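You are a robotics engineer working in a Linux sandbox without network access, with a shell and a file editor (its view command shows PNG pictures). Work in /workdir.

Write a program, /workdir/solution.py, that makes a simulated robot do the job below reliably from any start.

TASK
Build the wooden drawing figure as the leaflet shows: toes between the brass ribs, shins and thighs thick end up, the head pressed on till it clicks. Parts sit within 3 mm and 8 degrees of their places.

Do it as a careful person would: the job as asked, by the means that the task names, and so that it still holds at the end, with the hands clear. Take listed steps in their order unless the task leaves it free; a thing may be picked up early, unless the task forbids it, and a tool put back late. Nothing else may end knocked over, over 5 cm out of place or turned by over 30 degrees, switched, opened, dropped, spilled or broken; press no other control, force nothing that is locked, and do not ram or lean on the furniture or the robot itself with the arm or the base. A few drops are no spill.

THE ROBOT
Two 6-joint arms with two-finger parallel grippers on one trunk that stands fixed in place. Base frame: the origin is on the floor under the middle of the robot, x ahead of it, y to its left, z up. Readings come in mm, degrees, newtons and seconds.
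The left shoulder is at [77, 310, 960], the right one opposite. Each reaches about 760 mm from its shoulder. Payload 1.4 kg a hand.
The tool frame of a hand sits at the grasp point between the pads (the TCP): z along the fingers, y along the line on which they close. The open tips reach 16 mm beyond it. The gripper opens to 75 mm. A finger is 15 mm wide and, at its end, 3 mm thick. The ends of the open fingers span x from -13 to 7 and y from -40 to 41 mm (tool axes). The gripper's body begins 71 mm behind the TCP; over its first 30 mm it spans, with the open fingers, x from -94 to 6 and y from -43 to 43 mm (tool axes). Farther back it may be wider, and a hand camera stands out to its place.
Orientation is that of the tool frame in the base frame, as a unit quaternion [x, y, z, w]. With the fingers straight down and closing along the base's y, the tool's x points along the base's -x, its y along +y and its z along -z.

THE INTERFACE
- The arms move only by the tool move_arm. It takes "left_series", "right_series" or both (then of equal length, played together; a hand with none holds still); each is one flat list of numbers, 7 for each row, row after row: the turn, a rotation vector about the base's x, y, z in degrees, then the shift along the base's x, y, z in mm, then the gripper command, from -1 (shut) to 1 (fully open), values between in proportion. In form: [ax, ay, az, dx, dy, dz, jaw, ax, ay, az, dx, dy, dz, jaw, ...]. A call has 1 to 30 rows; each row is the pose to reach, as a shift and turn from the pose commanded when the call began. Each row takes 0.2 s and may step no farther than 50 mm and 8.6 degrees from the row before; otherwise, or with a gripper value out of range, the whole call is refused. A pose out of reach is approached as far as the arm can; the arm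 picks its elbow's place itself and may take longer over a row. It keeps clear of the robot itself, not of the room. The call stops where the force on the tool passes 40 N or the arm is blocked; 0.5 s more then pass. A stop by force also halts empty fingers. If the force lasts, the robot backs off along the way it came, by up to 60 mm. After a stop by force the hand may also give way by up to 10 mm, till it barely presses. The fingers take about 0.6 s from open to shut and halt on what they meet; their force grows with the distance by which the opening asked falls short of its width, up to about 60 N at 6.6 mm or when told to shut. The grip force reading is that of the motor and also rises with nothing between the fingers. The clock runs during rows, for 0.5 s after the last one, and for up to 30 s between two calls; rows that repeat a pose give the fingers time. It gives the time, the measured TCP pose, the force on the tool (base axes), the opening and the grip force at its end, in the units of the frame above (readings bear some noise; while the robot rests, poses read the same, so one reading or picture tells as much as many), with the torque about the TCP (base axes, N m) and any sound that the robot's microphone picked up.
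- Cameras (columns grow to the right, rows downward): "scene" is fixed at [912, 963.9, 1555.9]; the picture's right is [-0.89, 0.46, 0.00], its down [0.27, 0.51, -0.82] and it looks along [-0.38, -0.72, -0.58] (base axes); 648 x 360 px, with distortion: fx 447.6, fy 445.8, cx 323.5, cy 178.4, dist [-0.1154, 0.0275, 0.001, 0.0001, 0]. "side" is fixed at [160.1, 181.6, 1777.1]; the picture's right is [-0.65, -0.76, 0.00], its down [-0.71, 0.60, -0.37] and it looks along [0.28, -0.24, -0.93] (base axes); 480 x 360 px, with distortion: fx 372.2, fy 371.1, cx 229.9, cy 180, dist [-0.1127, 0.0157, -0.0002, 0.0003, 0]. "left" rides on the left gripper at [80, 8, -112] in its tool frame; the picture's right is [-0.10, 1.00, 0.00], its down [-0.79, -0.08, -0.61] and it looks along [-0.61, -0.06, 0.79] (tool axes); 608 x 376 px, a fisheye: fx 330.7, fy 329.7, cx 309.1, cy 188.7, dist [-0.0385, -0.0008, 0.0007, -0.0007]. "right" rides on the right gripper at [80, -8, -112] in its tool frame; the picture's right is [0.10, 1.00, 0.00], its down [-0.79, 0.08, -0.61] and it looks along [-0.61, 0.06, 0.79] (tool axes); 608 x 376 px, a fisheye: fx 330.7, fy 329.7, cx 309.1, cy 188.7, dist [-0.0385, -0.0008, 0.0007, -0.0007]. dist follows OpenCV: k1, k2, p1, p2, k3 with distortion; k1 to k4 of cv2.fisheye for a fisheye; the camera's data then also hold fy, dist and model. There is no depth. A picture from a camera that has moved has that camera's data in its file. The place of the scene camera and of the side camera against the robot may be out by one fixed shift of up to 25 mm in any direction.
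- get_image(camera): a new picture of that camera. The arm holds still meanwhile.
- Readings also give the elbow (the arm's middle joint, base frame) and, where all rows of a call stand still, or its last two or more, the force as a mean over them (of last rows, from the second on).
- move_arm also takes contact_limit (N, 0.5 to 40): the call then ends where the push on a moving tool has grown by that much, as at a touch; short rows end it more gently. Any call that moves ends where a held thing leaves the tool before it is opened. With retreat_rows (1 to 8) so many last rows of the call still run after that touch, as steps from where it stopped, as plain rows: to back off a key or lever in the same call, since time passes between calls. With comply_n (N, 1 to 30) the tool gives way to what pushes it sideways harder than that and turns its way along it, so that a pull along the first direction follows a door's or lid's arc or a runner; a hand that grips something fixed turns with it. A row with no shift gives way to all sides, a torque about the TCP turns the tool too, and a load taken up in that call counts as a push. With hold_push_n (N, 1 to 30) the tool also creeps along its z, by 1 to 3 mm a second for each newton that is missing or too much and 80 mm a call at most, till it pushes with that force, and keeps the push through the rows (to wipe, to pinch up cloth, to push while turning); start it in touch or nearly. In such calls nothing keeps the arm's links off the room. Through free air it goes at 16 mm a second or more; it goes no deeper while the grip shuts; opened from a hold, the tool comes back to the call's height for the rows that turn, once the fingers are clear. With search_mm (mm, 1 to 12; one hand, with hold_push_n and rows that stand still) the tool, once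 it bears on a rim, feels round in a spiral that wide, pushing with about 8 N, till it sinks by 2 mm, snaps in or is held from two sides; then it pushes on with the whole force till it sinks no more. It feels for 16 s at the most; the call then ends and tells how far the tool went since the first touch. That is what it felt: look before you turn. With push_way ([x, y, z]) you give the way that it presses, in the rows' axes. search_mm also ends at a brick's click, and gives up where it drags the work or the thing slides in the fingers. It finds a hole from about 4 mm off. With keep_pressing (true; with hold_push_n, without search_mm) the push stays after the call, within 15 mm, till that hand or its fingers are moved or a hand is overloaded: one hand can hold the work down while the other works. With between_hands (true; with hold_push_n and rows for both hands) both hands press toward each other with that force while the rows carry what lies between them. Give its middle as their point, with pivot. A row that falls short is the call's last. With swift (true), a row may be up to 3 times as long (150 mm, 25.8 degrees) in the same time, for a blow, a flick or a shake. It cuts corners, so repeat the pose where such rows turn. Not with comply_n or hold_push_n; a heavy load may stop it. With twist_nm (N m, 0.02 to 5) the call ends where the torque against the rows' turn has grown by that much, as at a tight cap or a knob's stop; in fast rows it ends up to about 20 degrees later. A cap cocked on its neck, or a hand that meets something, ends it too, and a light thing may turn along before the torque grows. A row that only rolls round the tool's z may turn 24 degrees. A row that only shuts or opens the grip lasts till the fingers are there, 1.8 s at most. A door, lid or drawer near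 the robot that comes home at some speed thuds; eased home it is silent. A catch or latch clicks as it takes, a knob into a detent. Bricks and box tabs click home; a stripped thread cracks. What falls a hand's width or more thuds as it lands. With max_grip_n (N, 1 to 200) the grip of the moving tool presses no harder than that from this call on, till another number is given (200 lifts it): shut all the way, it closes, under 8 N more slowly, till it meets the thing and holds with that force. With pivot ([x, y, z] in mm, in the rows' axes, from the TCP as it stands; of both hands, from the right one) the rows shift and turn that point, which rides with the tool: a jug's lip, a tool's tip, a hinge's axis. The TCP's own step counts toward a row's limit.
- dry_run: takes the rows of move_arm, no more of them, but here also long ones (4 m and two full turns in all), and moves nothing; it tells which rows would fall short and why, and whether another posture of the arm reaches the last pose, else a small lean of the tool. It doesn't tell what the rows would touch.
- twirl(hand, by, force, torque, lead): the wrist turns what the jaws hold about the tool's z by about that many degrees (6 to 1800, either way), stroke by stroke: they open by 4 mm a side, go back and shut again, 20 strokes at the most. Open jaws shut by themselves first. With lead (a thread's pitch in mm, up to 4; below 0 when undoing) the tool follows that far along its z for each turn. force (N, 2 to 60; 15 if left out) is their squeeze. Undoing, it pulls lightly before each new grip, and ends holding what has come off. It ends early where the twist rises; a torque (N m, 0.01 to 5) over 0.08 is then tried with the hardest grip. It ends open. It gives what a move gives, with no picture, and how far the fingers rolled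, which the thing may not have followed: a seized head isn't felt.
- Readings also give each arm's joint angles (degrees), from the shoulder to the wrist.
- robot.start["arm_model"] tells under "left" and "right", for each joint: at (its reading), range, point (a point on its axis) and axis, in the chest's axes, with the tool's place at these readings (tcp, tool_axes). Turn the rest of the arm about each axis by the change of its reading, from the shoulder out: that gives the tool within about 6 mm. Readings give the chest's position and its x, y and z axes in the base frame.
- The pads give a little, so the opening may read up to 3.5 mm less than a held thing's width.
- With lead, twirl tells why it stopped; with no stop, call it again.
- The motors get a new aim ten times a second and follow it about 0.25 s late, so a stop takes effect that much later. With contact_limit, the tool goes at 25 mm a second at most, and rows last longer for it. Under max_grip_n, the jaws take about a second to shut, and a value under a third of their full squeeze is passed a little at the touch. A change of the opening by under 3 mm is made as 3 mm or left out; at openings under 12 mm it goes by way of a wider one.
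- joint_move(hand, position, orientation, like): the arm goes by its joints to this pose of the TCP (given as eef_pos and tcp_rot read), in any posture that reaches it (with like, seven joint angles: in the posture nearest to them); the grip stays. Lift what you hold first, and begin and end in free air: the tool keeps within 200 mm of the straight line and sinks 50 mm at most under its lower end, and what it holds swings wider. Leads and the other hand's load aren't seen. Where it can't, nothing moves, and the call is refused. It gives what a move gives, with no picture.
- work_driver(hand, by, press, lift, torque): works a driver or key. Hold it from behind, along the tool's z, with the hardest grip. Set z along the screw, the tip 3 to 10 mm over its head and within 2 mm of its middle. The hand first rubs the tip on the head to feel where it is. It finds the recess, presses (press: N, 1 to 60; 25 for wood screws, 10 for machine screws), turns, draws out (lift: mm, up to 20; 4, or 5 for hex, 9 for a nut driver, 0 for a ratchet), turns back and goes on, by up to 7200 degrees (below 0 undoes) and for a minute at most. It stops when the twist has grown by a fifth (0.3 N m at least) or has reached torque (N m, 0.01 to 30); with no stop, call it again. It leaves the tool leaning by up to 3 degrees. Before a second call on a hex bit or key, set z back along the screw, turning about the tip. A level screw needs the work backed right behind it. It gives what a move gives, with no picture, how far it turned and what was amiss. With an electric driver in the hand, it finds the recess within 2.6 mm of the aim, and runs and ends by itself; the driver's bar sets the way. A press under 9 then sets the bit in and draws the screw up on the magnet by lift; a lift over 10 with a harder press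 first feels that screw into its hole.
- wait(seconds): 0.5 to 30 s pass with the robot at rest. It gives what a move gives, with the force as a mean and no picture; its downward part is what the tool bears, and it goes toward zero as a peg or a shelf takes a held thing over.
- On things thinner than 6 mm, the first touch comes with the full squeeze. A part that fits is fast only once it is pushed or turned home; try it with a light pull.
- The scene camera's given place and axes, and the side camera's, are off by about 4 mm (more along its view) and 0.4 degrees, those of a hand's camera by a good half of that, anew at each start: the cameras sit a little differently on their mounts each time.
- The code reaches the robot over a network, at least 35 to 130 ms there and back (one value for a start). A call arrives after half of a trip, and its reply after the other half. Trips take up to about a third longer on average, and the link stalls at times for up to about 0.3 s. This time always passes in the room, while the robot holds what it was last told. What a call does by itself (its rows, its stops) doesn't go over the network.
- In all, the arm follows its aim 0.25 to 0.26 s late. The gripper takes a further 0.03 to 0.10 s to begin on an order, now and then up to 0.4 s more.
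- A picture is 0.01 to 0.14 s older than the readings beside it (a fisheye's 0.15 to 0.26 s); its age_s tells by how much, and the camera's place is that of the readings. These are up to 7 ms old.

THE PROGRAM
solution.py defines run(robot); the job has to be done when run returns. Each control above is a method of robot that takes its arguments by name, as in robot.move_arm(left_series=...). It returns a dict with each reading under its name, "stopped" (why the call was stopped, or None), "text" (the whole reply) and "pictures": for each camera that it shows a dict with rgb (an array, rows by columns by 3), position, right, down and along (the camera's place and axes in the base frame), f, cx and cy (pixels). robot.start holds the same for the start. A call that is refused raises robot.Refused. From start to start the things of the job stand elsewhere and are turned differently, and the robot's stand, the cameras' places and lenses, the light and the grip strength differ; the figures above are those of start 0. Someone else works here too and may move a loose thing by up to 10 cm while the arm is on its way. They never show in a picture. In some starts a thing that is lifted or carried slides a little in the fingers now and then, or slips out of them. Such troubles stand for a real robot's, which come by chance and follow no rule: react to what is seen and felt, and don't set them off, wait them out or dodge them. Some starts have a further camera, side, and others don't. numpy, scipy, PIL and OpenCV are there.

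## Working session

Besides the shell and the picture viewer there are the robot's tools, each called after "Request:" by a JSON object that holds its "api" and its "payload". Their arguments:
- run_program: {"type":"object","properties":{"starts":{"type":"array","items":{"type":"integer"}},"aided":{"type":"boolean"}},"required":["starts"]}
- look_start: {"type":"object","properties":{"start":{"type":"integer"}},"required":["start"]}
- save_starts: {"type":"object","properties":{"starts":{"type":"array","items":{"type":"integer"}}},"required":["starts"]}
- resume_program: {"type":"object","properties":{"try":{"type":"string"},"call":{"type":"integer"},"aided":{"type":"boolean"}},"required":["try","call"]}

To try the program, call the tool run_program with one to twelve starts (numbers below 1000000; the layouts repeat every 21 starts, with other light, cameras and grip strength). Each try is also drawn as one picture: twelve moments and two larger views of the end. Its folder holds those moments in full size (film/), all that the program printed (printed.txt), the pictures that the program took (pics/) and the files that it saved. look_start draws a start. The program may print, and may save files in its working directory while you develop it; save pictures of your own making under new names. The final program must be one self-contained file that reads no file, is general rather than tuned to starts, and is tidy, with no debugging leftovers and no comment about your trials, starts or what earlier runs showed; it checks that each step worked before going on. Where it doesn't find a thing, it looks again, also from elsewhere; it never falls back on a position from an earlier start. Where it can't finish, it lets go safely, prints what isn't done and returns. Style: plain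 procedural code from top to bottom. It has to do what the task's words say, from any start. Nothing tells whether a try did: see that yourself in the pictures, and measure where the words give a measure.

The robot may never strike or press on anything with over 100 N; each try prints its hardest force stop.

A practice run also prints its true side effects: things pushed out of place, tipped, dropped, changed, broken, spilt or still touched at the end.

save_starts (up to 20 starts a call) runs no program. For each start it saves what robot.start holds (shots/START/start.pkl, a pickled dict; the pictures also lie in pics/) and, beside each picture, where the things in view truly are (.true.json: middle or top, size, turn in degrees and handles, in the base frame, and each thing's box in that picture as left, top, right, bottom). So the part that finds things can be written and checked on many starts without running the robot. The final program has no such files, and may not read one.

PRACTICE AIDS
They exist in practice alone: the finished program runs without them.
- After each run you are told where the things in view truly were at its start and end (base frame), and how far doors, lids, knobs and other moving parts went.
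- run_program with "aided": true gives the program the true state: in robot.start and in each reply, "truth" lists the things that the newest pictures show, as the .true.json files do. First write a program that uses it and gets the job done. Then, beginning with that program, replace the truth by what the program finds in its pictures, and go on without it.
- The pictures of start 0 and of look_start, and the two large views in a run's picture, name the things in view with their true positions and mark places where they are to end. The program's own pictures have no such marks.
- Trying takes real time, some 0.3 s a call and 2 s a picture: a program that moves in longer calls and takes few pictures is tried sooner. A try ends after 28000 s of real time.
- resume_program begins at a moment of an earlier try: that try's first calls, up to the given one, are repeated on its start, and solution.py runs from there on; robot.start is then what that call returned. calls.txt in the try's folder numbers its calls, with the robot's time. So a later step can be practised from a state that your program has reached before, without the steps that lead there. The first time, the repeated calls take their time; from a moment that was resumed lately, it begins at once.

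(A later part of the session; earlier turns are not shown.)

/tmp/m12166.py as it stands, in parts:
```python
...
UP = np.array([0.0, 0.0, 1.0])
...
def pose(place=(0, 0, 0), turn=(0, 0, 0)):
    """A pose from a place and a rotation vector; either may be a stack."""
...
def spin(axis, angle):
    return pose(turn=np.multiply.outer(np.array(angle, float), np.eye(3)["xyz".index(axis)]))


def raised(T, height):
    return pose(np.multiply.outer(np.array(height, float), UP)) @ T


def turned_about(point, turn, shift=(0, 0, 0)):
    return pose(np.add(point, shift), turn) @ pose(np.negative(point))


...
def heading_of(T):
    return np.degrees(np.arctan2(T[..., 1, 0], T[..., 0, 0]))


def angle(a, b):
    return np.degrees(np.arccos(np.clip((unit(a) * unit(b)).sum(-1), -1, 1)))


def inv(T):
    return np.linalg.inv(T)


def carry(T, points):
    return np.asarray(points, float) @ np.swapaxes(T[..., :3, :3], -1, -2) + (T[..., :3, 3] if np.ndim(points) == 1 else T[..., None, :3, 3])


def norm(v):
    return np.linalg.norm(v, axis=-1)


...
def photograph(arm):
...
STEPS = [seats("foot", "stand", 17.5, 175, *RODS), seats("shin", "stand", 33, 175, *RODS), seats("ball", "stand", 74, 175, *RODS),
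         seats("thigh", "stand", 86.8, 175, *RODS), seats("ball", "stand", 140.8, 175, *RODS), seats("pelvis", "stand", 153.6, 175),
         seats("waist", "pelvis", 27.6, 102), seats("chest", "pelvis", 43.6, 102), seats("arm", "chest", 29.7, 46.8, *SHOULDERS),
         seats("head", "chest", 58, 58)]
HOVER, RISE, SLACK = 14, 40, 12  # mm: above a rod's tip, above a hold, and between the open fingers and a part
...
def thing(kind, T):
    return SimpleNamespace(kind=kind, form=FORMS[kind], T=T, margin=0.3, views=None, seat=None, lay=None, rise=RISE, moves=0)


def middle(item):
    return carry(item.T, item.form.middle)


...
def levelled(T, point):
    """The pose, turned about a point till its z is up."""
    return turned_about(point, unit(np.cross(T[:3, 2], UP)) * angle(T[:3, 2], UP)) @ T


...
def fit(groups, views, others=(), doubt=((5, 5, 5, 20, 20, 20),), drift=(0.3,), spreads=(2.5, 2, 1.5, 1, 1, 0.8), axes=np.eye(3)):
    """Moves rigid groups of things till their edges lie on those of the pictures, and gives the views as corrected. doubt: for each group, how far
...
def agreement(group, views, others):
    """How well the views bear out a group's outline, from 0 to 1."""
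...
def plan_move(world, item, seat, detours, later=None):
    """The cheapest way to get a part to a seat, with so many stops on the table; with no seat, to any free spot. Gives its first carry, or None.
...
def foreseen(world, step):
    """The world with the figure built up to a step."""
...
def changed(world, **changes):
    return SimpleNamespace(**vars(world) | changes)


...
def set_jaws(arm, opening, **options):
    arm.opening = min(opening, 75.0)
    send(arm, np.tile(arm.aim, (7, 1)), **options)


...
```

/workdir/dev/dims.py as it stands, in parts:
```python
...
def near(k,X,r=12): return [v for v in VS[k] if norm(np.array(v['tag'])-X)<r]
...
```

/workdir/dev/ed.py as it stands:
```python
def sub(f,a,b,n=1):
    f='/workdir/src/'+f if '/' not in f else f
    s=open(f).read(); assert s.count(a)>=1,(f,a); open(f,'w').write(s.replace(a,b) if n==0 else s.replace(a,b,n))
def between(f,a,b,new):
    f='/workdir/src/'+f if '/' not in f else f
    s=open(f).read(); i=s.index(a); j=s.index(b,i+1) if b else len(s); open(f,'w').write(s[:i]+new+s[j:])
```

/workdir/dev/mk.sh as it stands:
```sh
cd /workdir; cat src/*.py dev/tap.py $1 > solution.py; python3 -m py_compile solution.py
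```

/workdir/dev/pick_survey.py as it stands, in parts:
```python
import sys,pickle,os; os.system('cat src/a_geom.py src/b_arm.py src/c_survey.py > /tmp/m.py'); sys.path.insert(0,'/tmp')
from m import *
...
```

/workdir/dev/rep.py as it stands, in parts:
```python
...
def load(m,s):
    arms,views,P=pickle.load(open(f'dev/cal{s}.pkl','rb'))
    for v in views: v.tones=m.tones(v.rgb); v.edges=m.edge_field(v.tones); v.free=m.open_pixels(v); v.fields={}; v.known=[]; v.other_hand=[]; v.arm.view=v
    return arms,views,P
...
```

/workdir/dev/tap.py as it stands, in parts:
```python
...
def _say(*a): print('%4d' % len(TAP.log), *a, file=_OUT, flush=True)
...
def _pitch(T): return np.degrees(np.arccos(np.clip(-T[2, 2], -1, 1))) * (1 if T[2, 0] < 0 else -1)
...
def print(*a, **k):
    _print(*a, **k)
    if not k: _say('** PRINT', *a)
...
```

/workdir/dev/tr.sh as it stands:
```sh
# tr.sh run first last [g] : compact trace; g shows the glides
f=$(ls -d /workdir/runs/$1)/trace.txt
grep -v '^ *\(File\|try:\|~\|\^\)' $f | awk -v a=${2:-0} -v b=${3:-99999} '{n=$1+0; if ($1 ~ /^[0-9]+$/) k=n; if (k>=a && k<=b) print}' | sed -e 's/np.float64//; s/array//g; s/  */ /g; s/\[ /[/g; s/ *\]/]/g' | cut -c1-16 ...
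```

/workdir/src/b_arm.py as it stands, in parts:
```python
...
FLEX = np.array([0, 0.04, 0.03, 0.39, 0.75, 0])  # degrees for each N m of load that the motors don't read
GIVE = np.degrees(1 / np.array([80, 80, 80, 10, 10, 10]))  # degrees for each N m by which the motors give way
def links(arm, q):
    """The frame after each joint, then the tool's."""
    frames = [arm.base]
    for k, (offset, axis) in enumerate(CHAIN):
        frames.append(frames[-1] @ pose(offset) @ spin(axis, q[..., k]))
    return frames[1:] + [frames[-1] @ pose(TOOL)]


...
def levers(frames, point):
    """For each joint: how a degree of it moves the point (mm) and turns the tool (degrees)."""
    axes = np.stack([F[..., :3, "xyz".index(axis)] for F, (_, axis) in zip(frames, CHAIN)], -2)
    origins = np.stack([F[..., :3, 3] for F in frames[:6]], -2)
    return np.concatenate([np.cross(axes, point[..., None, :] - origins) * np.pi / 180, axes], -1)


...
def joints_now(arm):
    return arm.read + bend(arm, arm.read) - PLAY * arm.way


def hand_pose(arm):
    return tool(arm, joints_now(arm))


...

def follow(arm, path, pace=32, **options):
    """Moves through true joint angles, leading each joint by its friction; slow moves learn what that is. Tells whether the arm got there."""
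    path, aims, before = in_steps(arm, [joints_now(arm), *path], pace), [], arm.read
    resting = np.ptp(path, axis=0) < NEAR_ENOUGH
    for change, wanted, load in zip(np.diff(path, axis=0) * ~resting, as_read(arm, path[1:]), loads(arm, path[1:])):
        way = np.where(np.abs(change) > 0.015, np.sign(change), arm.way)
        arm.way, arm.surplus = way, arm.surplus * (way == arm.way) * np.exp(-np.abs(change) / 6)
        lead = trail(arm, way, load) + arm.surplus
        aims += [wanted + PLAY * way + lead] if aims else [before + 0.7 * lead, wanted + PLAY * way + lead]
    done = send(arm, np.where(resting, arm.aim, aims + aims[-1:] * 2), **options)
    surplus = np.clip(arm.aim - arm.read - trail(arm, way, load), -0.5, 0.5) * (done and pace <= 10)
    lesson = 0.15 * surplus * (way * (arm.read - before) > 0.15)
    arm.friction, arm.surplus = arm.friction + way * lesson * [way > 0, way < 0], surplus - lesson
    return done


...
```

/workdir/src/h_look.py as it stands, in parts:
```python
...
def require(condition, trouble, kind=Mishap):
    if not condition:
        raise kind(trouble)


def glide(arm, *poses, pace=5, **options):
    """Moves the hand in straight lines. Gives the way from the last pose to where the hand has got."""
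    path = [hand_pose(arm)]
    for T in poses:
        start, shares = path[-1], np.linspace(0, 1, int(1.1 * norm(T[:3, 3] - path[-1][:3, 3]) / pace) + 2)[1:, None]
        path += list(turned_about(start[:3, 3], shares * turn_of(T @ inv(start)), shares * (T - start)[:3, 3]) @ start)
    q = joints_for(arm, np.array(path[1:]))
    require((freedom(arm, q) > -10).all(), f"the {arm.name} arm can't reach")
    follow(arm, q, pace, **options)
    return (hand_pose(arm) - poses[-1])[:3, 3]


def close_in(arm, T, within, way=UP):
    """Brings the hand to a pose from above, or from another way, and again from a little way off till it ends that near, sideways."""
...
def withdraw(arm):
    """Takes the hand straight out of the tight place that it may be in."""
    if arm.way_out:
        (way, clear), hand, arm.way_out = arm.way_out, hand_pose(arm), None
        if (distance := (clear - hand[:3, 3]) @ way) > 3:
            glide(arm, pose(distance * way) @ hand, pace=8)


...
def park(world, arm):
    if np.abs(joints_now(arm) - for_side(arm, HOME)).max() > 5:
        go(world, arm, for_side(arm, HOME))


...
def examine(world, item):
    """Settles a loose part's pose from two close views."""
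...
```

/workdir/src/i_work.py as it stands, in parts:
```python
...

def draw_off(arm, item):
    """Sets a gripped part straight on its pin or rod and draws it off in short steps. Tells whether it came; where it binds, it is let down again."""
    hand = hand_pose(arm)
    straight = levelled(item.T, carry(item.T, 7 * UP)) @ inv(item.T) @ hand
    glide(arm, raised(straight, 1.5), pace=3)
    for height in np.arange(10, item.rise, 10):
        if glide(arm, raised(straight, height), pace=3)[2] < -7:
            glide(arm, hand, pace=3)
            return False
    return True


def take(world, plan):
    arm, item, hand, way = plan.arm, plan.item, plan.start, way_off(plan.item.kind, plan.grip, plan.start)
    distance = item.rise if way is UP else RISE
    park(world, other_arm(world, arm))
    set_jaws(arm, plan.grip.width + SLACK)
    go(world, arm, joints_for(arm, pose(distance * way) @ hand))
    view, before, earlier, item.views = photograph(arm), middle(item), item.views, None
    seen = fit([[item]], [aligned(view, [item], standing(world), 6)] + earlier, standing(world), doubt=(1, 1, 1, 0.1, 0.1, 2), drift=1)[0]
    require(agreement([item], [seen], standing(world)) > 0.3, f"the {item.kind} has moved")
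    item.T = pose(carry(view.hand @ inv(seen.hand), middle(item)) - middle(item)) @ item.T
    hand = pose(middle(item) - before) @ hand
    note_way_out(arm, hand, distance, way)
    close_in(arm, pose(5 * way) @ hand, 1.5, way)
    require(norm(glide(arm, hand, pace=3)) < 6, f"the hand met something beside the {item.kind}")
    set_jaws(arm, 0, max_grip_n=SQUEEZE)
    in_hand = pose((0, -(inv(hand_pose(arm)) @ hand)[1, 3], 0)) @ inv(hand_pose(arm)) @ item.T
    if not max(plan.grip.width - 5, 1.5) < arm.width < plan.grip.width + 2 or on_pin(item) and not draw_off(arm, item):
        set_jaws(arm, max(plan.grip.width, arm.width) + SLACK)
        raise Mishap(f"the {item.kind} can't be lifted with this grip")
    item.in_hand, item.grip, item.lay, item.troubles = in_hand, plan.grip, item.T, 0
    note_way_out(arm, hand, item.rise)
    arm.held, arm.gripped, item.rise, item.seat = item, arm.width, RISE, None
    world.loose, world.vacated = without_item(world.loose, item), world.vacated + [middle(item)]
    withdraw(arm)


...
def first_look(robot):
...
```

```bash
cd /workdir; python3 - <<'EOF'
import sys; sys.path.insert(0,'dev')
from ed import *
sub('b_arm.py','''def follow(arm, path, pace=32, **options):
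    """Moves through true joint angles, leading each joint by its friction; slow moves learn what that is. Tells whether the arm got there."""''',
'''def follow(arm, path, pace=32, free=True):
    """Moves through true joint angles, leading each joint by its friction; slow moves in free air learn what that is. Tells whether the arm got there."""''')
sub('b_arm.py','aims + aims[-1:] * 2), **options)','aims + aims[-1:] * 2))')
sub('b_arm.py','(done and pace <= 10)','(done and free and pace <= 10)')
sub('h_look.py','def glide(arm, *poses, pace=5, **options):','def glide(arm, *poses, pace=5, free=True):')
sub('h_look.py','follow(arm, q, pace, **options)','follow(arm, q, pace, free)')
between('i_work.py','def draw_off','def take(','''def draw_off(arm, item):
    """Sets a gripped part straight on its pin or rod and draws it off in short pulls. The soft arm yields aslant, so each pull aims that way
    to give an upright force. Tells whether the part came; where it binds, it is let down again."""
    hand, bore, pull, height = hand_pose(arm), carry(item.T, 7 * UP), 4, 0
    straight, lever = levelled(item.T, bore) @ inv(item.T) @ hand, levers(links(arm, joints_now(arm)), bore)[:, :3]
    slant = lever.T * (GIVE + FLEX) @ lever @ UP
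    while pull < 17:
        aim, before = pose(pull * slant / slant[2]) @ raised(straight, height), height
        height += pull + 6 + glide(arm, aim, raised(aim, 6), pace=3, free=False)[2]
        if height > item.rise - HOVER:
            return True
        pull += 3 * (height < before + 3)
    glide(arm, hand, pace=3, free=False)
    return False


''')
EOF
grep -n "glide(.*=" src/*.py | grep -v "pace=[0-9]*)" | head; grep -n "follow(" src/*.py | head -20
cat > dev/x2.py <<'EOF'

_draw_off = draw_off
class _End(Exception): pass
def draw_off(arm, item):
    global glide
    hand, bore = hand_pose(arm), carry(item.T, 7 * UP)
    straight = levelled(item.T, bore) @ inv(item.T) @ hand
    real, notes = glide, []
    def glide(arm, *P, **k):
        r = real(arm, *P, **k); notes.append('%.0f,%.0f,%.0f/%.0f' % (*(hand_pose(arm) - straight)[:3, 3], -r[2])); return r
    ok = _draw_off(arm, item); glide = real
    _say('RESULT', ok, 'pitch %.0f' % _pitch(hand), 'w %.1f' % arm.width, ' '.join(notes))
    if ok:
        m = glide(arm, raised(straight, 40), pace=8); _say('RESULT   up', m)
        for k in range(6):
            aim = pose(np.r_[np.random.normal(0, 1.2 * (k > 0), 2), 0]) @ straight
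            close_in(arm, raised(aim, 19), 1)
            glide(arm, raised(aim, 12), pace=3)
            if glide(arm, raised(aim, 2), pace=3)[2] < 8.5: break
            glide(arm, raised(hand_pose(arm), 8))
        else: raise _End()
    return False
def _run(robot):
    world = first_look(robot); later = foreseen(world, STEPS[8]); items = [i for i in world.loose if i.kind == "arm"]
    for n in range(10):
        item = items[n % 2]
        try:
            world.setbacks = 0; old = item.T; examine(world, item)
            world.fixed[0].T = pose(np.r_[(item.T - old)[:2, 3] / 2, 0]) @ world.fixed[0].T
            world.setbacks = (n // 2) * 2
            plans = [p for s in STEPS[8] if (p := plan_move(world, item, s, 0, changed(later, setbacks=world.setbacks)))]
            plan = min(plans, key=lambda p: p.cost) if plans else plan_move(world, item, None, 0)
            world.setbacks = 0
            require(plan, 'no plan')
            take(world, plan)
        except Mishap as t:
            _say(t)
            if all(i is not item for i in world.loose): world.loose.append(item)
            for a in world.arms: withdraw(a)
        except _End:
            _say('RESULT not back on'); return
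    for a in world.arms: park(world, a)
EOF
sh dev/mk.sh dev/x2.py
```

```text
src/h_look.py:18:def glide(arm, *poses, pace=5, free=True):
src/i_work.py:16:        height += pull + 6 + glide(arm, aim, raised(aim, 6), pace=3, free=False)[2]
src/i_work.py:20:    glide(arm, hand, pace=3, free=False)
src/b_arm.py:142:def follow(arm, path, pace=32, free=True):
src/c_survey.py:162:        follow(arm, [for_side(arm, HOME)])
src/c_survey.py:165:            follow(arm, [for_side(arm, q)])
src/c_survey.py:167:        follow(arm, [for_side(arm, HOME)])
src/h_look.py:26:    follow(arm, q, pace, free)
src/h_look.py:58:    require(follow(arm, way), f"the {arm.name} arm was stopped")
src/i_work.py:272:                require(follow(arm, way), f"the {arm.name} arm was stopped")
```

Request:
{"api": "run_program", "payload": {"starts": [15,5,11,7]}}

```text
start 15: the program ran to its end; ended at 601 s after 306 calls; force stops 0; side effects: fig arm is still touched; picture: runs/032_start15/film.png
truly, at the start (base frame, mm): figure stand middle [494.0, -53.0, 817.0], turned -176.0 degrees; wooden foot middle [373.0, -110.0, 738.0], turned 170.0 degrees; wooden foot middle [466.0, 324.0, 738.0], turned -44.0 degrees; wooden shin middle [460.0, 135.0, 759.0], turned -90.0 degrees; wooden shin middle [530.0, 255.0, 759.0], turned -90.0 degrees; small joint ball middle [516.0, 330.0, 736.0], turned -24.0 degrees; small joint ball middle [382.0, 62.0, 736.0], turned 138.0 degrees; wooden thigh middle [591.0, 126.0, 766.0], turned -137.0 degrees; wooden thigh middle [460.0, 195.0, 766.0], turned -90.0 degrees; small joint ball middle [624.0, 337.0, 736.0], turned -138.0 degrees; small joint ball middle [375.0, 287.0, 736.0], turned -36.0 degrees; wooden pelvis middle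 [450.0, -312.0, 790.0], turned 89.0 degrees; large waist ball middle [435.0, -182.0, 738.0], turned 56.0 degrees; wooden chest middle [618.0, -503.0, 759.0], turned 72.0 degrees; wooden arm middle [590.0, -383.0, 811.0], turned -90.0 degrees; wooden arm middle [590.0, -328.0, 811.0], turned 90.0 degrees
truly, at the end (base frame, mm): figure stand middle [494.0, -53.0, 817.0], turned -176.0 degrees; wooden foot middle [373.0, -110.0, 738.0], turned 170.0 degrees; wooden foot middle [466.0, 324.0, 738.0], turned -44.0 degrees; wooden shin middle [460.0, 135.0, 759.0], turned -90.0 degrees; wooden shin middle [530.0, 255.0, 759.0], turned -90.0 degrees; small joint ball middle [516.0, 330.0, 736.0], turned -24.0 degrees; small joint ball middle [382.0, 62.0, 736.0], turned 138.0 degrees; wooden thigh middle [591.0, 126.0, 766.0], turned -137.0 degrees; wooden thigh middle [460.0, 195.0, 766.0], turned -90.0 degrees; small joint ball middle [624.0, 337.0, 736.0], turned -138.0 degrees; small joint ball middle [375.0, 287.0, 736.0], turned -36.0 degrees; wooden pelvis middle [457.0, -339.0, 790.0], turned 101.0 degrees; large waist ball middle [435.0, -182.0, 738.0], turned 56.0 degrees; wooden chest middle [618.0, -503.0, 759.0], turned 72.0 degrees; wooden arm middle [609.0, -377.0, 811.0], turned -77.0 degrees; wooden arm middle [593.0, -321.0, 831.0], turned 106.0 degrees

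start 5: the program ran to its end; ended at 519 s after 242 calls; force stops 0; side effects: none; picture: runs/032_start5/film.png
truly, at the start (base frame, mm): figure stand middle [449.0, -69.0, 817.0], turned -87.0 degrees; wooden foot middle [350.0, 44.0, 738.0], turned -57.0 degrees; wooden foot middle [330.0, -33.0, 738.0], turned 12.0 degrees; wooden shin middle [419.0, 150.0, 759.0], turned -91.0 degrees; wooden shin middle [492.0, 268.0, 759.0], turned -91.0 degrees; small joint ball middle [335.0, -102.0, 736.0], turned -149.0 degrees; small joint ball middle [568.0, 216.0, 745.0], turned 140.0 degrees; wooden thigh middle [571.0, 141.0, 766.0], turned 92.0 degrees; wooden thigh middle [420.0, 210.0, 766.0], turned -91.0 degrees; small joint ball middle [474.0, 362.0, 736.0], turned -114.0 degrees; small joint ball middle [564.0, 68.0, 745.0], turned -27.0 degrees; wooden pelvis middle [607.0, -193.0, 781.0], turned -95.0 degrees; large waist ball middle [319.0, -318.0, 738.0], turned -152.0 degrees; wooden chest middle [404.0, -245.0, 768.0], turned -70.0 degrees; wooden arm middle [540.0, -383.0, 811.0], turned -90.0 degrees; wooden arm middle [540.0, -328.0, 811.0], turned 90.0 degrees
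truly, at the end (base frame, mm): figure stand middle [449.0, -69.0, 817.0], turned -87.0 degrees; wooden foot middle [350.0, 44.0, 738.0], turned -57.0 degrees; wooden foot middle [330.0, -33.0, 738.0], turned 12.0 degrees; wooden shin middle [419.0, 150.0, 759.0], turned -91.0 degrees; wooden shin middle [492.0, 268.0, 759.0], turned -91.0 degrees; small joint ball middle [335.0, -102.0, 736.0], turned -149.0 degrees; small joint ball middle [568.0, 216.0, 745.0], turned 140.0 degrees; wooden thigh middle [571.0, 141.0, 766.0], turned 92.0 degrees; wooden thigh middle [420.0, 210.0, 766.0], turned -91.0 degrees; small joint ball middle [474.0, 362.0, 736.0], turned -114.0 degrees; small joint ball middle [564.0, 68.0, 745.0], turned -27.0 degrees; wooden pelvis middle [617.0, -189.0, 781.0], turned -72.0 degrees; large waist ball middle [319.0, -318.0, 738.0], turned -152.0 degrees; wooden chest middle [425.0, -240.0, 768.0], turned -76.0 degrees; wooden arm middle [547.0, -390.0, 811.0], turned -96.0 degrees; wooden arm middle [507.0, -365.0, 749.0], turned 142.0 degrees

start 11: the program ran to its end; ended at 683 s after 333 calls; force stops 0; side effects: fig arm is still touched; picture: runs/032_start11/film.png
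truly, at the start (base frame, mm): figure stand middle [482.0, -18.0, 817.0], turned 14.0 degrees; wooden foot middle [284.0, -4.0, 738.0], turned 73.0 degrees; wooden foot middle [382.0, 102.0, 747.0], turned 168.0 degrees; wooden shin middle [368.0, 197.0, 759.0], turned 70.0 degrees; wooden shin middle [446.0, 304.0, 759.0], turned -85.0 degrees; small joint ball middle [291.0, 316.0, 736.0], turned 56.0 degrees; small joint ball middle [512.0, 101.0, 745.0], turned 156.0 degrees; wooden thigh middle [525.0, 190.0, 766.0], turned -85.0 degrees; wooden thigh middle [381.0, 238.0, 766.0], turned -85.0 degrees; small joint ball middle [386.0, 382.0, 736.0], turned 5.0 degrees; small joint ball middle [262.0, 258.0, 736.0], turned 14.0 degrees; wooden pelvis middle [378.0, -245.0, 790.0], turned -163.0 degrees; large waist ball middle [276.0, -272.0, 738.0], turned 163.0 degrees; wooden chest middle [414.0, -487.0, 759.0], turned 161.0 degrees; wooden arm middle [501.0, -318.0, 811.0], turned -89.0 degrees; wooden arm middle [499.0, -264.0, 811.0], turned 91.0 degrees
truly, at the end (base frame, mm): figure stand middle [482.0, -18.0, 817.0], turned 14.0 degrees; wooden foot middle [284.0, -4.0, 738.0], turned 73.0 degrees; wooden foot middle [382.0, 102.0, 747.0], turned 168.0 degrees; wooden shin middle [368.0, 197.0, 759.0], turned 70.0 degrees; wooden shin middle [446.0, 304.0, 759.0], turned -85.0 degrees; small joint ball middle [291.0, 316.0, 736.0], turned 56.0 degrees; small joint ball middle [512.0, 101.0, 745.0], turned 156.0 degrees; wooden thigh middle [525.0, 190.0, 766.0], turned -85.0 degrees; wooden thigh middle [381.0, 238.0, 766.0], turned -85.0 degrees; small joint ball middle [386.0, 382.0, 736.0], turned 5.0 degrees; small joint ball middle [262.0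, 258.0, 736.0], turned 14.0 degrees; wooden pelvis middle [377.0, -244.0, 790.0], turned -163.0 degrees; large waist ball middle [276.0, -272.0, 738.0], turned 163.0 degrees; wooden chest middle [414.0, -487.0, 759.0], turned 161.0 degrees; wooden arm middle [500.0, -319.0, 811.0], turned -89.0 degrees; wooden arm middle [193.0, 470.0, 970.0], turned -131.0 degrees

start 7: the program ran to its end; ended at 503 s after 255 calls; force stops 0; side effects: fig arm is still touched; picture: runs/032_start7/film.png
truly, at the start (base frame, mm): figure stand middle [548.0, -24.0, 817.0], turned -74.0 degrees; wooden foot middle [540.0, 420.0, 738.0], turned 108.0 degrees; wooden foot middle [619.0, 366.0, 738.0], turned 63.0 degrees; wooden shin middle [478.0, 171.0, 759.0], turned -90.0 degrees; wooden shin middle [548.0, 291.0, 759.0], turned -90.0 degrees; small joint ball middle [396.0, 297.0, 736.0], turned -39.0 degrees; small joint ball middle [412.0, 32.0, 736.0], turned -106.0 degrees; wooden thigh middle [599.0, 180.0, 766.0], turned 54.0 degrees; wooden thigh middle [466.0, 243.0, 766.0], turned -40.0 degrees; small joint ball middle [381.0, 219.0, 736.0], turned -12.0 degrees; small joint ball middle [548.0, 247.0, 745.0], turned 158.0 degrees; wooden pelvis middle [547.0, -306.0, 790.0], turned 40.0 degrees; large waist ball middle [391.0, -217.0, 738.0], turned 84.0 degrees; wooden chest middle [508.0, -208.0, 768.0], turned -16.0 degrees; wooden arm middle [608.0, -350.0, 811.0], turned -86.0 degrees; wooden arm middle [604.0, -295.0, 811.0], turned 94.0 degrees
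truly, at the end (base frame, mm): figure stand middle [548.0, -24.0, 817.0], turned -74.0 degrees; wooden foot middle [540.0, 420.0, 738.0], turned 108.0 degrees; wooden foot middle [619.0, 366.0, 738.0], turned 63.0 degrees; wooden shin middle [478.0, 171.0, 759.0], turned -90.0 degrees; wooden shin middle [548.0, 291.0, 759.0], turned -90.0 degrees; small joint ball middle [396.0, 297.0, 736.0], turned -39.0 degrees; small joint ball middle [412.0, 32.0, 736.0], turned -106.0 degrees; wooden thigh middle [599.0, 180.0, 766.0], turned 54.0 degrees; wooden thigh middle [466.0, 243.0, 766.0], turned -40.0 degrees; small joint ball middle [381.0, 219.0, 736.0], turned -12.0 degrees; small joint ball middle [548.0, 247.0, 745.0], turned 158.0 degrees; wooden pelvis middle [545.0, -310.0, 790.0], turned 38.0 degrees; large waist ball middle [391.0, -217.0, 738.0], turned 84.0 degrees; wooden chest middle [509.0, -211.0, 768.0], turned -17.0 degrees; wooden arm middle [606.0, -354.0, 831.0], turned -95.0 degrees; wooden arm middle [603.0, -301.0, 811.0], turned 92.0 degrees
```

```bash
cd /workdir; for s in 15 5 11 7; do echo "== $s"; grep -h "RESULT\|take arm conf\|PRINT\|has moved\|isn't\|met some\|!!" runs/032_start$s/trace.txt | sed -e 's/  */ /g; s/\[ /[/g; s/ *\]/]/g; s/take arm conf//; s/RESULT//' | cut -c1-170; done
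```

```text
== 15
 99  0.54 [590.6 -332.5 848.1] tilt 4.3 hd 89.4 [54] 
 110  True pitch 52 w 19.8 1,-1,11/-1 2,-1,22/-1 2,0,35/-2
 111  up [-3.2 -0.5 -3.1]
 132  0.51 [591.2 -371.9 848.8] tilt 3.8 hd -89.0 [51] 
 141  True pitch 32 w 19.8 -1,2,5/5 1,2,15/0 1,-0,24/1 1,-0,32/2
 142  up [-1.1 -0.1 -1.1]
 177  0.53 [591.8 -331.2 849.4] tilt 4.2 hd 95.8 [53] 
 186  True pitch 47 w 19.8 0,-1,8/2 0,-1,13/5 1,-1,21/2 2,-1,29/2
 187  up [-2. -0.4 -3.8]
 213  0.50 [595.1 -367.7 849.] tilt 3.6 hd -86.0 [50] 
 223  True pitch 33 w 19.8 0,0,6/4 0,0,10/7 -0,-1,15/4 2,-0,24/1 1,-1,31/3
 224  up [0.1 -1. -0.3]
 251  0.54 [591.8 -330.5 848.6] tilt 4.2 hd 95.1 [54] 
 264  True pitch 46 w 19.8 -3,-0,4/6 -5,0,6/8 -4,1,5/14 -3,-0,7/14 -0,-0,11/15 1,-0,18/12 0,1,21/16 2,2,31/12
 265  up [0. -1.8 -4.6]
 307  not back on
== 5
 100  0.56 [534.2 -385.1 866.3] tilt 3.9 hd -89.3 [56] 
 108  True pitch 52 w 19.6 -3,-2,2/8 -2,-2,13/1 1,1,27/-0
 109  up [-0.7 0.6 1.4]
 160  0.49 [531.4 -349.4 866.5] tilt 4.1 hd 90.1 [49] 
 173  True pitch 27 w 19.6 -1,-1,7/3 -2,-1,6/11 -2,-2,6/13 2,-1,11/11 2,-1,19/8 2,-2,22/13 2,-1,25/13 8,0,42/2
 174  up [0.9 0.9 -1.4]
 196 the arm isn't where it was
 203 the arm isn't where it was
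 209 the arm isn't where it was
 215 the arm isn't where it was
 222 the arm isn't where it was
 228 the arm isn't where it was
 235 the arm isn't where it was
 242 the arm isn't where it was
== 11
 99  0.48 [494.8 -273.6 841.9] tilt 4.3 hd 90.5 [48] 
 110  True pitch 29 w 18.3 -0,-1,10/0 0,-1,20/0 -0,-1,29/1
 111  up [-1.6 -0.5 0.5]
 130  0.57 [497.8 -312.6 844.4] tilt 3.7 hd -89.6 [57] 
 149  0.53 [495.3 -275.3 843.5] tilt 4.4 hd 91.5 [53] 
 157  True pitch 28 w 14.7 0,1,8/2 0,0,18/-0 1,-2,29/-1
 158  up [-1.2 -1.1 0.4]
 188  0.57 [495.9 -315.5 843.4] tilt 4.1 hd -90.5 [57] 
 196  True pitch 28 w 14.6 0,-0,8/2 1,0,17/1 2,2,27/0
 197  up [0.1 1.3 -1.9]
 220  0.56 [495.5 -274.1 843.6] tilt 4.4 hd 90.1 [56] 
 238  0.62 [495.8 -312.1 843.2] tilt 4.1 hd -89.5 [62] 
 246  True pitch 28 w 19.7 0,1,11/-1 2,1,21/-0 1,1,30/0
 247  up [-1.2 0.9 -2.7]
 264 the arm isn't where it was
 276  0.54 [496.1 -313.3 842.9] tilt 4.0 hd -89.8 [54] 
 284  True pitch 38 w 19.7 -0,0,11/-1 2,-1,21/0 2,-1,30/1
 285  up [0.1 -0.7 -0.9]
 298 the arm isn't where it was
 308  0.51 [496.1 -311.4 843.5] tilt 4.0 hd -93.1 [51] 
 316  True pitch 34 w 18.2 0,1,9/1 1,1,19/0 2,1,28/0
 317  up [2.5 0. 0.1]
== 7
 101  0.54 [599.2 -295.7 846.8] tilt 4.4 hd 94.8 [54] 
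 112  True pitch 68 w 12.3 1,-0,8/2 1,-0,17/1 1,0,27/0
 113  up [0.2 0.5 1.3]
 130  0.49 [602.8 -334.3 847.3] tilt 3.6 hd -86.9 [49] 
 138  True pitch 71 w 12.3 1,-2,13/-3 2,-0,25/-2 2,1,35/1
 139  up [0.4 0.2 3.5]
 159  0.54 [599.2 -296.8 847.9] tilt 4.2 hd 94.8 [54] 
 173  True pitch 68 w 12.9 0,0,8/2 2,-0,20/-1 2,-1,31/-1
 174  up [0.8 -0.2 0.6]
 191  0.53 [602. -334. 848.1] tilt 3.6 hd -88.2 [53] 
 201  True pitch 64 w 19.8 -2,-1,3/7 -3,-1,7/6 -2,-4,13/4 -0,-1,17/6 2,1,26/0
 202  up [1.1 -0.1 4.9]
 256  not back on
```

```bash
cd /workdir; ls shots/15 shots/15/pics; python3 - <<'EOF'
import json,glob
f=glob.glob('/workdir/shots/15/pics/*scene*.true.json')[0]
d=json.load(open(f))
print(type(d))
for t in (d if isinstance(d,list) else d.get('things',d)):
    if 'arm' in str(t.get('name')): print(t)
EOF
sh dev/tr.sh 032_start11 215 266 g
```

```text
shots/15:
pics
start.pkl

shots/15/pics:
000_left.json
000_left.png
000_left.true.json
000_right.json
000_right.png
000_right.true.json
000_scene.json
000_scene.png
000_scene.true.json
000_side.json
000_side.png
000_side.true.json
<class 'dict'>
{'name': 'wooden arm', 'centre': [590.0, -383.0, 811.0], 'size': [43.0, 22.0, 117.0], 'yaw': -90.0, 'tilt': 4, 'foot_top_z': [751.0, 871.0], 'box': [214, 66, 223, 94]}
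{'name': 'wooden arm', 'centre': [590.0, -328.0, 811.0], 'size': [43.0, 22.0, 117.0], 'yaw': 90.0, 'tilt': 4, 'foot_top_z': [751.0, 871.0], 'box': [218, 74, 234, 109]}
 220 take arm conf 0.56 [495.5 -274.1 843.6] tilt 4.4 hd 90.1 [56] 
     | 857 [-0.5 1.1 -1.] | 853 [-0.8 0.7 -2.9] | 849 [-0.7 0. -0.7] | 844 [0.5 -1. 4.3]
 225 the left arm can't reach
     | 884 [-0.6 1.6 -2.9]
 234 examine arm conf 0.56 [495.9 -312.9 843.9] tilt 4.1 hd -90.0 [52, 60] 
 234 take arm right pitch 28>24 w 21.6 stop 0 cost 3.0 seat [436.9 -30.1 954.9]
 238 take arm conf 0.62 [495.8 -312.1 843.2] tilt 4.1 hd -89.5 [62] 
     | 865 [-0.5 -0.1 0.4] | 861 [0.9 0.2 -0.5] | 857 [-0.2 0.7 -2.] | 852 [1. -0.4 0.9] | 863 [-1.2 0.1 0.6] | 874 [0.6 0.3 0.1] | 884 [-0.4 0.4 -0.3]
 246 RESULT True pitch 28 w 19.7 0,1,11/-1 2,1,21/-0 1,1,30/0
     | 893 [-1.2 0.9 -2.7]
 247 RESULT up [-1.2 0.9 -2.7]
     | 880 [0.1 -1.4 -1.1] | 876 [-0.7 0.6 -2.] | 872 [-0.9 1.3 -0.4] | 880 [0.6 -0.3 0.9] | 876 [-0.3 0.4 -1.5] | 872 [-0.2 0.6 0.6] | 865 [-0.5 0.2 -0.7] | 855 [0.1 0.6 0.5]
 256 the arm can't be lifted with this grip
     | 892 [0.3 0.6 -1.6]
 264 examine arm conf 0.06 [497. -275.2 841.6] tilt 5.0 hd 96.7 [1, 11] 
 264 the arm isn't where it was
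```

View /workdir/runs/032_start11/film.png

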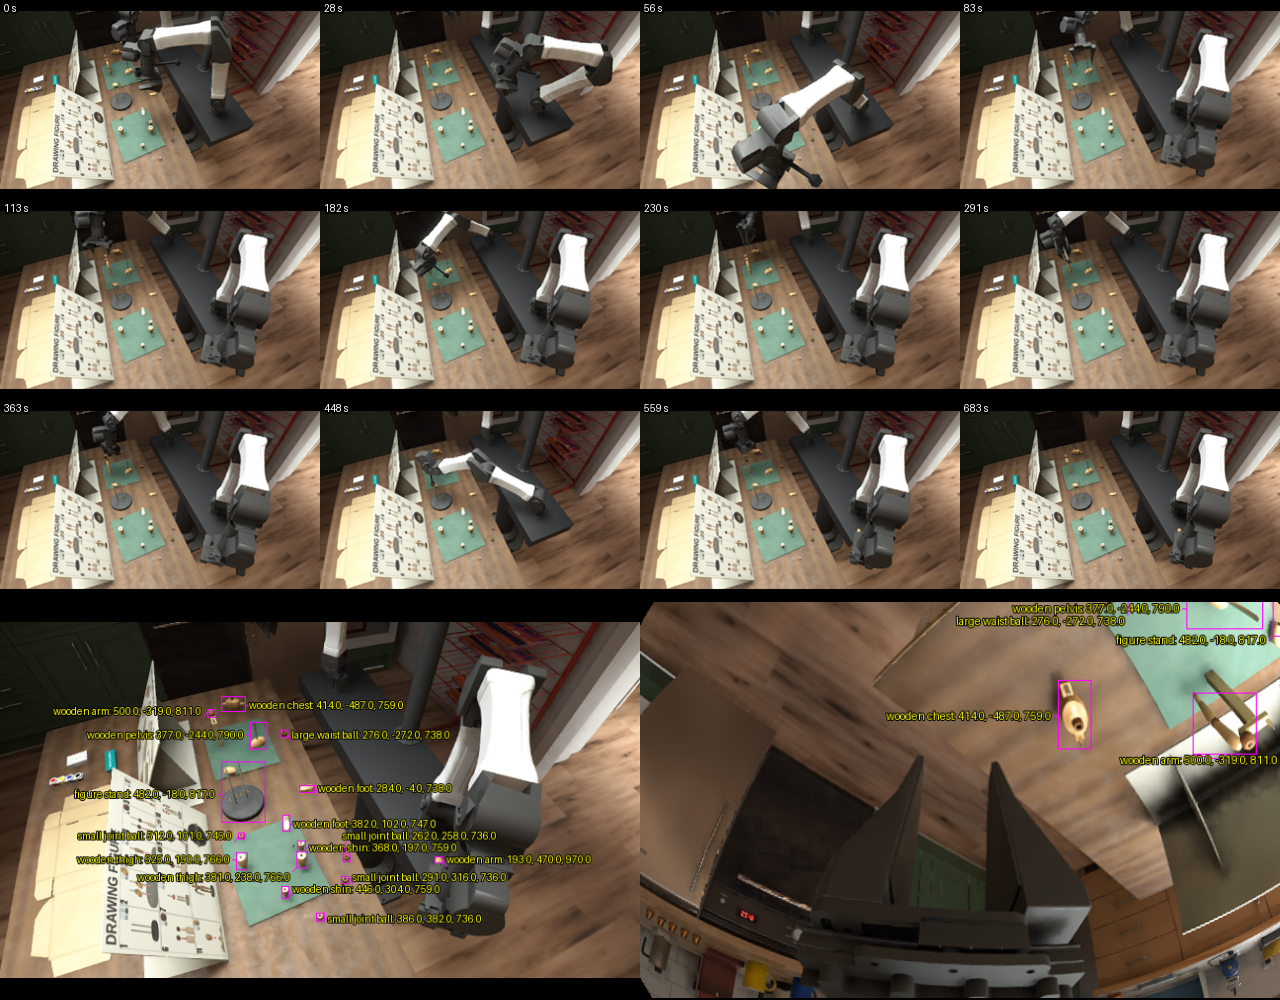

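```bash
cd /workdir; cat > dev/x2.py <<'EOF'

def _true(arm, near):
    r = arm.robot.get_image(camera=arm.name); T = r.get('truth') or []
    if isinstance(T, dict): T = T.get('things', [])
    A = [t for t in T if t['name'] == 'wooden arm']
    if not A: return '-', None
    t = min(A, key=lambda t: norm(np.array(t['centre'][:2]) - near[:2]))
    return '(%d %d %d t%d y%d)' % (*t['centre'], t['tilt'], t['yaw']), t
def _seen(arm, item):
    view = photograph(arm); it = thing('arm', view.hand @ IN_HAND)
    fit([[it]], [view], [], doubt=(1, 1, 1, 4, 4, 5), drift=0.01, spreads=(4, 3, 2, 1.5, 1, 1))
    up = inv(spin('z', heading_of(item.T)))[:3, :3] @ it.T[:3, 2]
    return 'fit %.1f %.1f c%.2f' % (np.degrees(up[0]), np.degrees(up[1]), agreement.__wrapped__([it], [view], []))
agreement.__wrapped__ = _agreement
def draw_off(arm, item):
    global IN_HAND
    hand, bore = hand_pose(arm), carry(item.T, 7 * UP); near = middle(item); IN_HAND = inv(hand) @ item.T
    straight, lever = levelled(item.T, bore) @ inv(item.T) @ hand, levers(links(arm, joints_now(arm)), bore)[:, :3]
    slant = lever.T * (GIVE + FLEX) @ lever @ UP; slant /= slant[2]
    notes = [_true(arm, near)[0], _seen(arm, item)]
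    glide(arm, straight, pace=3, free=False); notes += ['S', _true(arm, near)[0], _seen(arm, item)]
    for k, turn in enumerate([(0, 0, 0), (0, 4, 0), (0, -4, 0), (4, 0, 0), (-4, 0, 0)]):
        T = turned_about(bore, carry(spin('z', heading_of(item.T)), turn)) @ straight
        aim = pose(5 * slant) @ T
        m = glide(arm, aim, raised(aim, 6), pace=3, free=False); notes += ['| %d: %.0f,%.0f,%.0f' % (k, *(hand_pose(arm) - T)[:3, 3])]
        if m[2] > -5: break
        notes += [_true(arm, near)[0], _seen(arm, item)]
    glide(arm, hand, pace=3, free=False)
    _say('RESULT', 'p%.0f' % _pitch(hand), 'w%.1f' % arm.width, 'close %.0f' % angle(hand[:3, 1] * (1, 1, 0), item.T[:3, 0] * (1, 1, 0)), ' '.join(notes))
    return False
def _run(robot):
    world = first_look(robot); later = foreseen(world, STEPS[8]); items = [i for i in world.loose if i.kind == "arm"]
    for n in range(12):
        item = items[n % 2]
        try:
            world.setbacks = 0; old = item.T; examine(world, item)
            world.fixed[0].T = pose(np.r_[(item.T - old)[:2, 3] / 2, 0]) @ world.fixed[0].T
            world.setbacks = (n // 2) * 2
            plans = [p for s in STEPS[8] if (p := plan_move(world, item, s, 0, changed(later, setbacks=world.setbacks)))]
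            plan = min(plans, key=lambda p: p.cost) if plans else plan_move(world, item, None, 0)
            world.setbacks = 0
            require(plan, 'no plan')
            take(world, plan)
        except Mishap as t:
            _say(t)
            if all(i is not item for i in world.loose): world.loose.append(item)
            for a in world.arms:
                set_jaws(a, max(a.opening, a.width + 12)); withdraw(a)
    for a in world.arms: park(world, a)
EOF
sh dev/mk.sh dev/x2.py
```

```text
(no output)
```

Request:
{"api": "run_program", "payload": {"starts": [15,5,36], "aided": true}}

```text
start 15: the program ran to its end; ended at 780 s after 445 calls; force stops 0; side effects: none; picture: runs/033_start15/film.png
truly, at the start (base frame, mm): figure stand middle [494.0, -53.0, 817.0], turned -176.0 degrees; wooden foot middle [373.0, -110.0, 738.0], turned 170.0 degrees; wooden foot middle [466.0, 324.0, 738.0], turned -44.0 degrees; wooden shin middle [460.0, 135.0, 759.0], turned -90.0 degrees; wooden shin middle [530.0, 255.0, 759.0], turned -90.0 degrees; small joint ball middle [516.0, 330.0, 736.0], turned -24.0 degrees; small joint ball middle [382.0, 62.0, 736.0], turned 138.0 degrees; wooden thigh middle [591.0, 126.0, 766.0], turned -137.0 degrees; wooden thigh middle [460.0, 195.0, 766.0], turned -90.0 degrees; small joint ball middle [624.0, 337.0, 736.0], turned -138.0 degrees; small joint ball middle [375.0, 287.0, 736.0], turned -36.0 degrees; wooden pelvis middle [450.0, -312.0, 790.0], turned 89.0 degrees; large waist ball middle [435.0, -182.0, 738.0], turned 56.0 degrees; wooden chest middle [618.0, -503.0, 759.0], turned 72.0 degrees; wooden arm middle [590.0, -383.0, 811.0], turned -90.0 degrees; wooden arm middle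 [590.0, -328.0, 811.0], turned 90.0 degrees
truly, at the end (base frame, mm): figure stand middle [494.0, -53.0, 817.0], turned -176.0 degrees; wooden foot middle [373.0, -110.0, 738.0], turned 170.0 degrees; wooden foot middle [466.0, 324.0, 738.0], turned -44.0 degrees; wooden shin middle [460.0, 135.0, 759.0], turned -90.0 degrees; wooden shin middle [530.0, 255.0, 759.0], turned -90.0 degrees; small joint ball middle [516.0, 330.0, 736.0], turned -24.0 degrees; small joint ball middle [382.0, 62.0, 736.0], turned 138.0 degrees; wooden thigh middle [591.0, 126.0, 766.0], turned -137.0 degrees; wooden thigh middle [460.0, 195.0, 766.0], turned -90.0 degrees; small joint ball middle [624.0, 337.0, 736.0], turned -138.0 degrees; small joint ball middle [375.0, 287.0, 736.0], turned -36.0 degrees; wooden pelvis middle [446.0, -321.0, 790.0], turned 96.0 degrees; large waist ball middle [435.0, -182.0, 738.0], turned 56.0 degrees; wooden chest middle [618.0, -503.0, 759.0], turned 72.0 degrees; wooden arm middle [595.0, -374.0, 811.0], turned -81.0 degrees; wooden arm middle [587.0, -319.0, 811.0], turned 97.0 degrees

start 5: the program ran to its end; ended at 708 s after 376 calls; force stops 0; side effects: none; picture: runs/033_start5/film.png
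truly, at the start (base frame, mm): figure stand middle [449.0, -69.0, 817.0], turned -87.0 degrees; wooden foot middle [350.0, 44.0, 738.0], turned -57.0 degrees; wooden foot middle [330.0, -33.0, 738.0], turned 12.0 degrees; wooden shin middle [419.0, 150.0, 759.0], turned -91.0 degrees; wooden shin middle [492.0, 268.0, 759.0], turned -91.0 degrees; small joint ball middle [335.0, -102.0, 736.0], turned -149.0 degrees; small joint ball middle [568.0, 216.0, 745.0], turned 140.0 degrees; wooden thigh middle [571.0, 141.0, 766.0], turned 92.0 degrees; wooden thigh middle [420.0, 210.0, 766.0], turned -91.0 degrees; small joint ball middle [474.0, 362.0, 736.0], turned -114.0 degrees; small joint ball middle [564.0, 68.0, 745.0], turned -27.0 degrees; wooden pelvis middle [607.0, -193.0, 781.0], turned -95.0 degrees; large waist ball middle [319.0, -318.0, 738.0], turned -152.0 degrees; wooden chest middle [404.0, -245.0, 768.0], turned -70.0 degrees; wooden arm middle [540.0, -383.0, 811.0], turned -90.0 degrees; wooden arm middle [540.0, -328.0, 811.0], turned 90.0 degrees
truly, at the end (base frame, mm): figure stand middle [449.0, -69.0, 817.0], turned -87.0 degrees; wooden foot middle [350.0, 44.0, 738.0], turned -57.0 degrees; wooden foot middle [330.0, -33.0, 738.0], turned 12.0 degrees; wooden shin middle [419.0, 150.0, 759.0], turned -91.0 degrees; wooden shin middle [492.0, 268.0, 759.0], turned -91.0 degrees; small joint ball middle [335.0, -102.0, 736.0], turned -149.0 degrees; small joint ball middle [568.0, 216.0, 745.0], turned 140.0 degrees; wooden thigh middle [571.0, 141.0, 766.0], turned 92.0 degrees; wooden thigh middle [420.0, 210.0, 766.0], turned -91.0 degrees; small joint ball middle [474.0, 362.0, 736.0], turned -114.0 degrees; small joint ball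 middle [564.0, 68.0, 745.0], turned -27.0 degrees; wooden pelvis middle [612.0, -193.0, 781.0], turned -82.0 degrees; large waist ball middle [319.0, -318.0, 738.0], turned -152.0 degrees; wooden chest middle [418.0, -227.0, 768.0], turned -83.0 degrees; wooden arm middle [518.0, -392.0, 811.0], turned -104.0 degrees; wooden arm middle [532.0, -340.0, 811.0], turned 76.0 degrees

start 36: the program ran to its end; ended at 903 s after 564 calls; force stops 0; side effects: none; picture: runs/033_start36/film.png
truly, at the start (base frame, mm): figure stand middle [494.0, -53.0, 817.0], turned -176.0 degrees; wooden foot middle [373.0, -110.0, 738.0], turned 170.0 degrees; wooden foot middle [466.0, 324.0, 738.0], turned -44.0 degrees; wooden shin middle [460.0, 135.0, 759.0], turned -90.0 degrees; wooden shin middle [530.0, 255.0, 759.0], turned -90.0 degrees; small joint ball middle [516.0, 330.0, 736.0], turned -24.0 degrees; small joint ball middle [382.0, 62.0, 736.0], turned 138.0 degrees; wooden thigh middle [591.0, 126.0, 766.0], turned -137.0 degrees; wooden thigh middle [460.0, 195.0, 766.0], turned -90.0 degrees; small joint ball middle [624.0, 337.0, 736.0], turned -138.0 degrees; small joint ball middle [375.0, 287.0, 736.0], turned -36.0 degrees; wooden pelvis middle [450.0, -312.0, 790.0], turned 89.0 degrees; large waist ball middle [435.0, -182.0, 738.0], turned 56.0 degrees; wooden chest middle [618.0, -503.0, 759.0], turned 72.0 degrees; wooden arm middle [590.0, -383.0, 811.0], turned -90.0 degrees; wooden arm middle [590.0, -328.0, 811.0], turned 90.0 degrees
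truly, at the end (base frame, mm): figure stand middle [494.0, -53.0, 817.0], turned -176.0 degrees; wooden foot middle [373.0, -110.0, 738.0], turned 170.0 degrees; wooden foot middle [466.0, 324.0, 738.0], turned -44.0 degrees; wooden shin middle [460.0, 135.0, 759.0], turned -90.0 degrees; wooden shin middle [530.0, 255.0, 759.0], turned -90.0 degrees; small joint ball middle [516.0, 330.0, 736.0], turned -24.0 degrees; small joint ball middle [382.0, 62.0, 736.0], turned 138.0 degrees; wooden thigh middle [591.0, 126.0, 766.0], turned -137.0 degrees; wooden thigh middle [460.0, 195.0, 766.0], turned -90.0 degrees; small joint ball middle [624.0, 337.0, 736.0], turned -138.0 degrees; small joint ball middle [375.0, 287.0, 736.0], turned -36.0 degrees; wooden pelvis middle [472.0, -282.0, 790.0], turned 74.0 degrees; large waist ball middle [435.0, -171.0, 738.0], turned 69.0 degrees; wooden chest middle [618.0, -503.0, 759.0], turned 72.0 degrees; wooden arm middle [590.0, -386.0, 811.0], turned -105.0 degrees; wooden arm middle [604.0, -333.0, 811.0], turned 75.0 degrees
```

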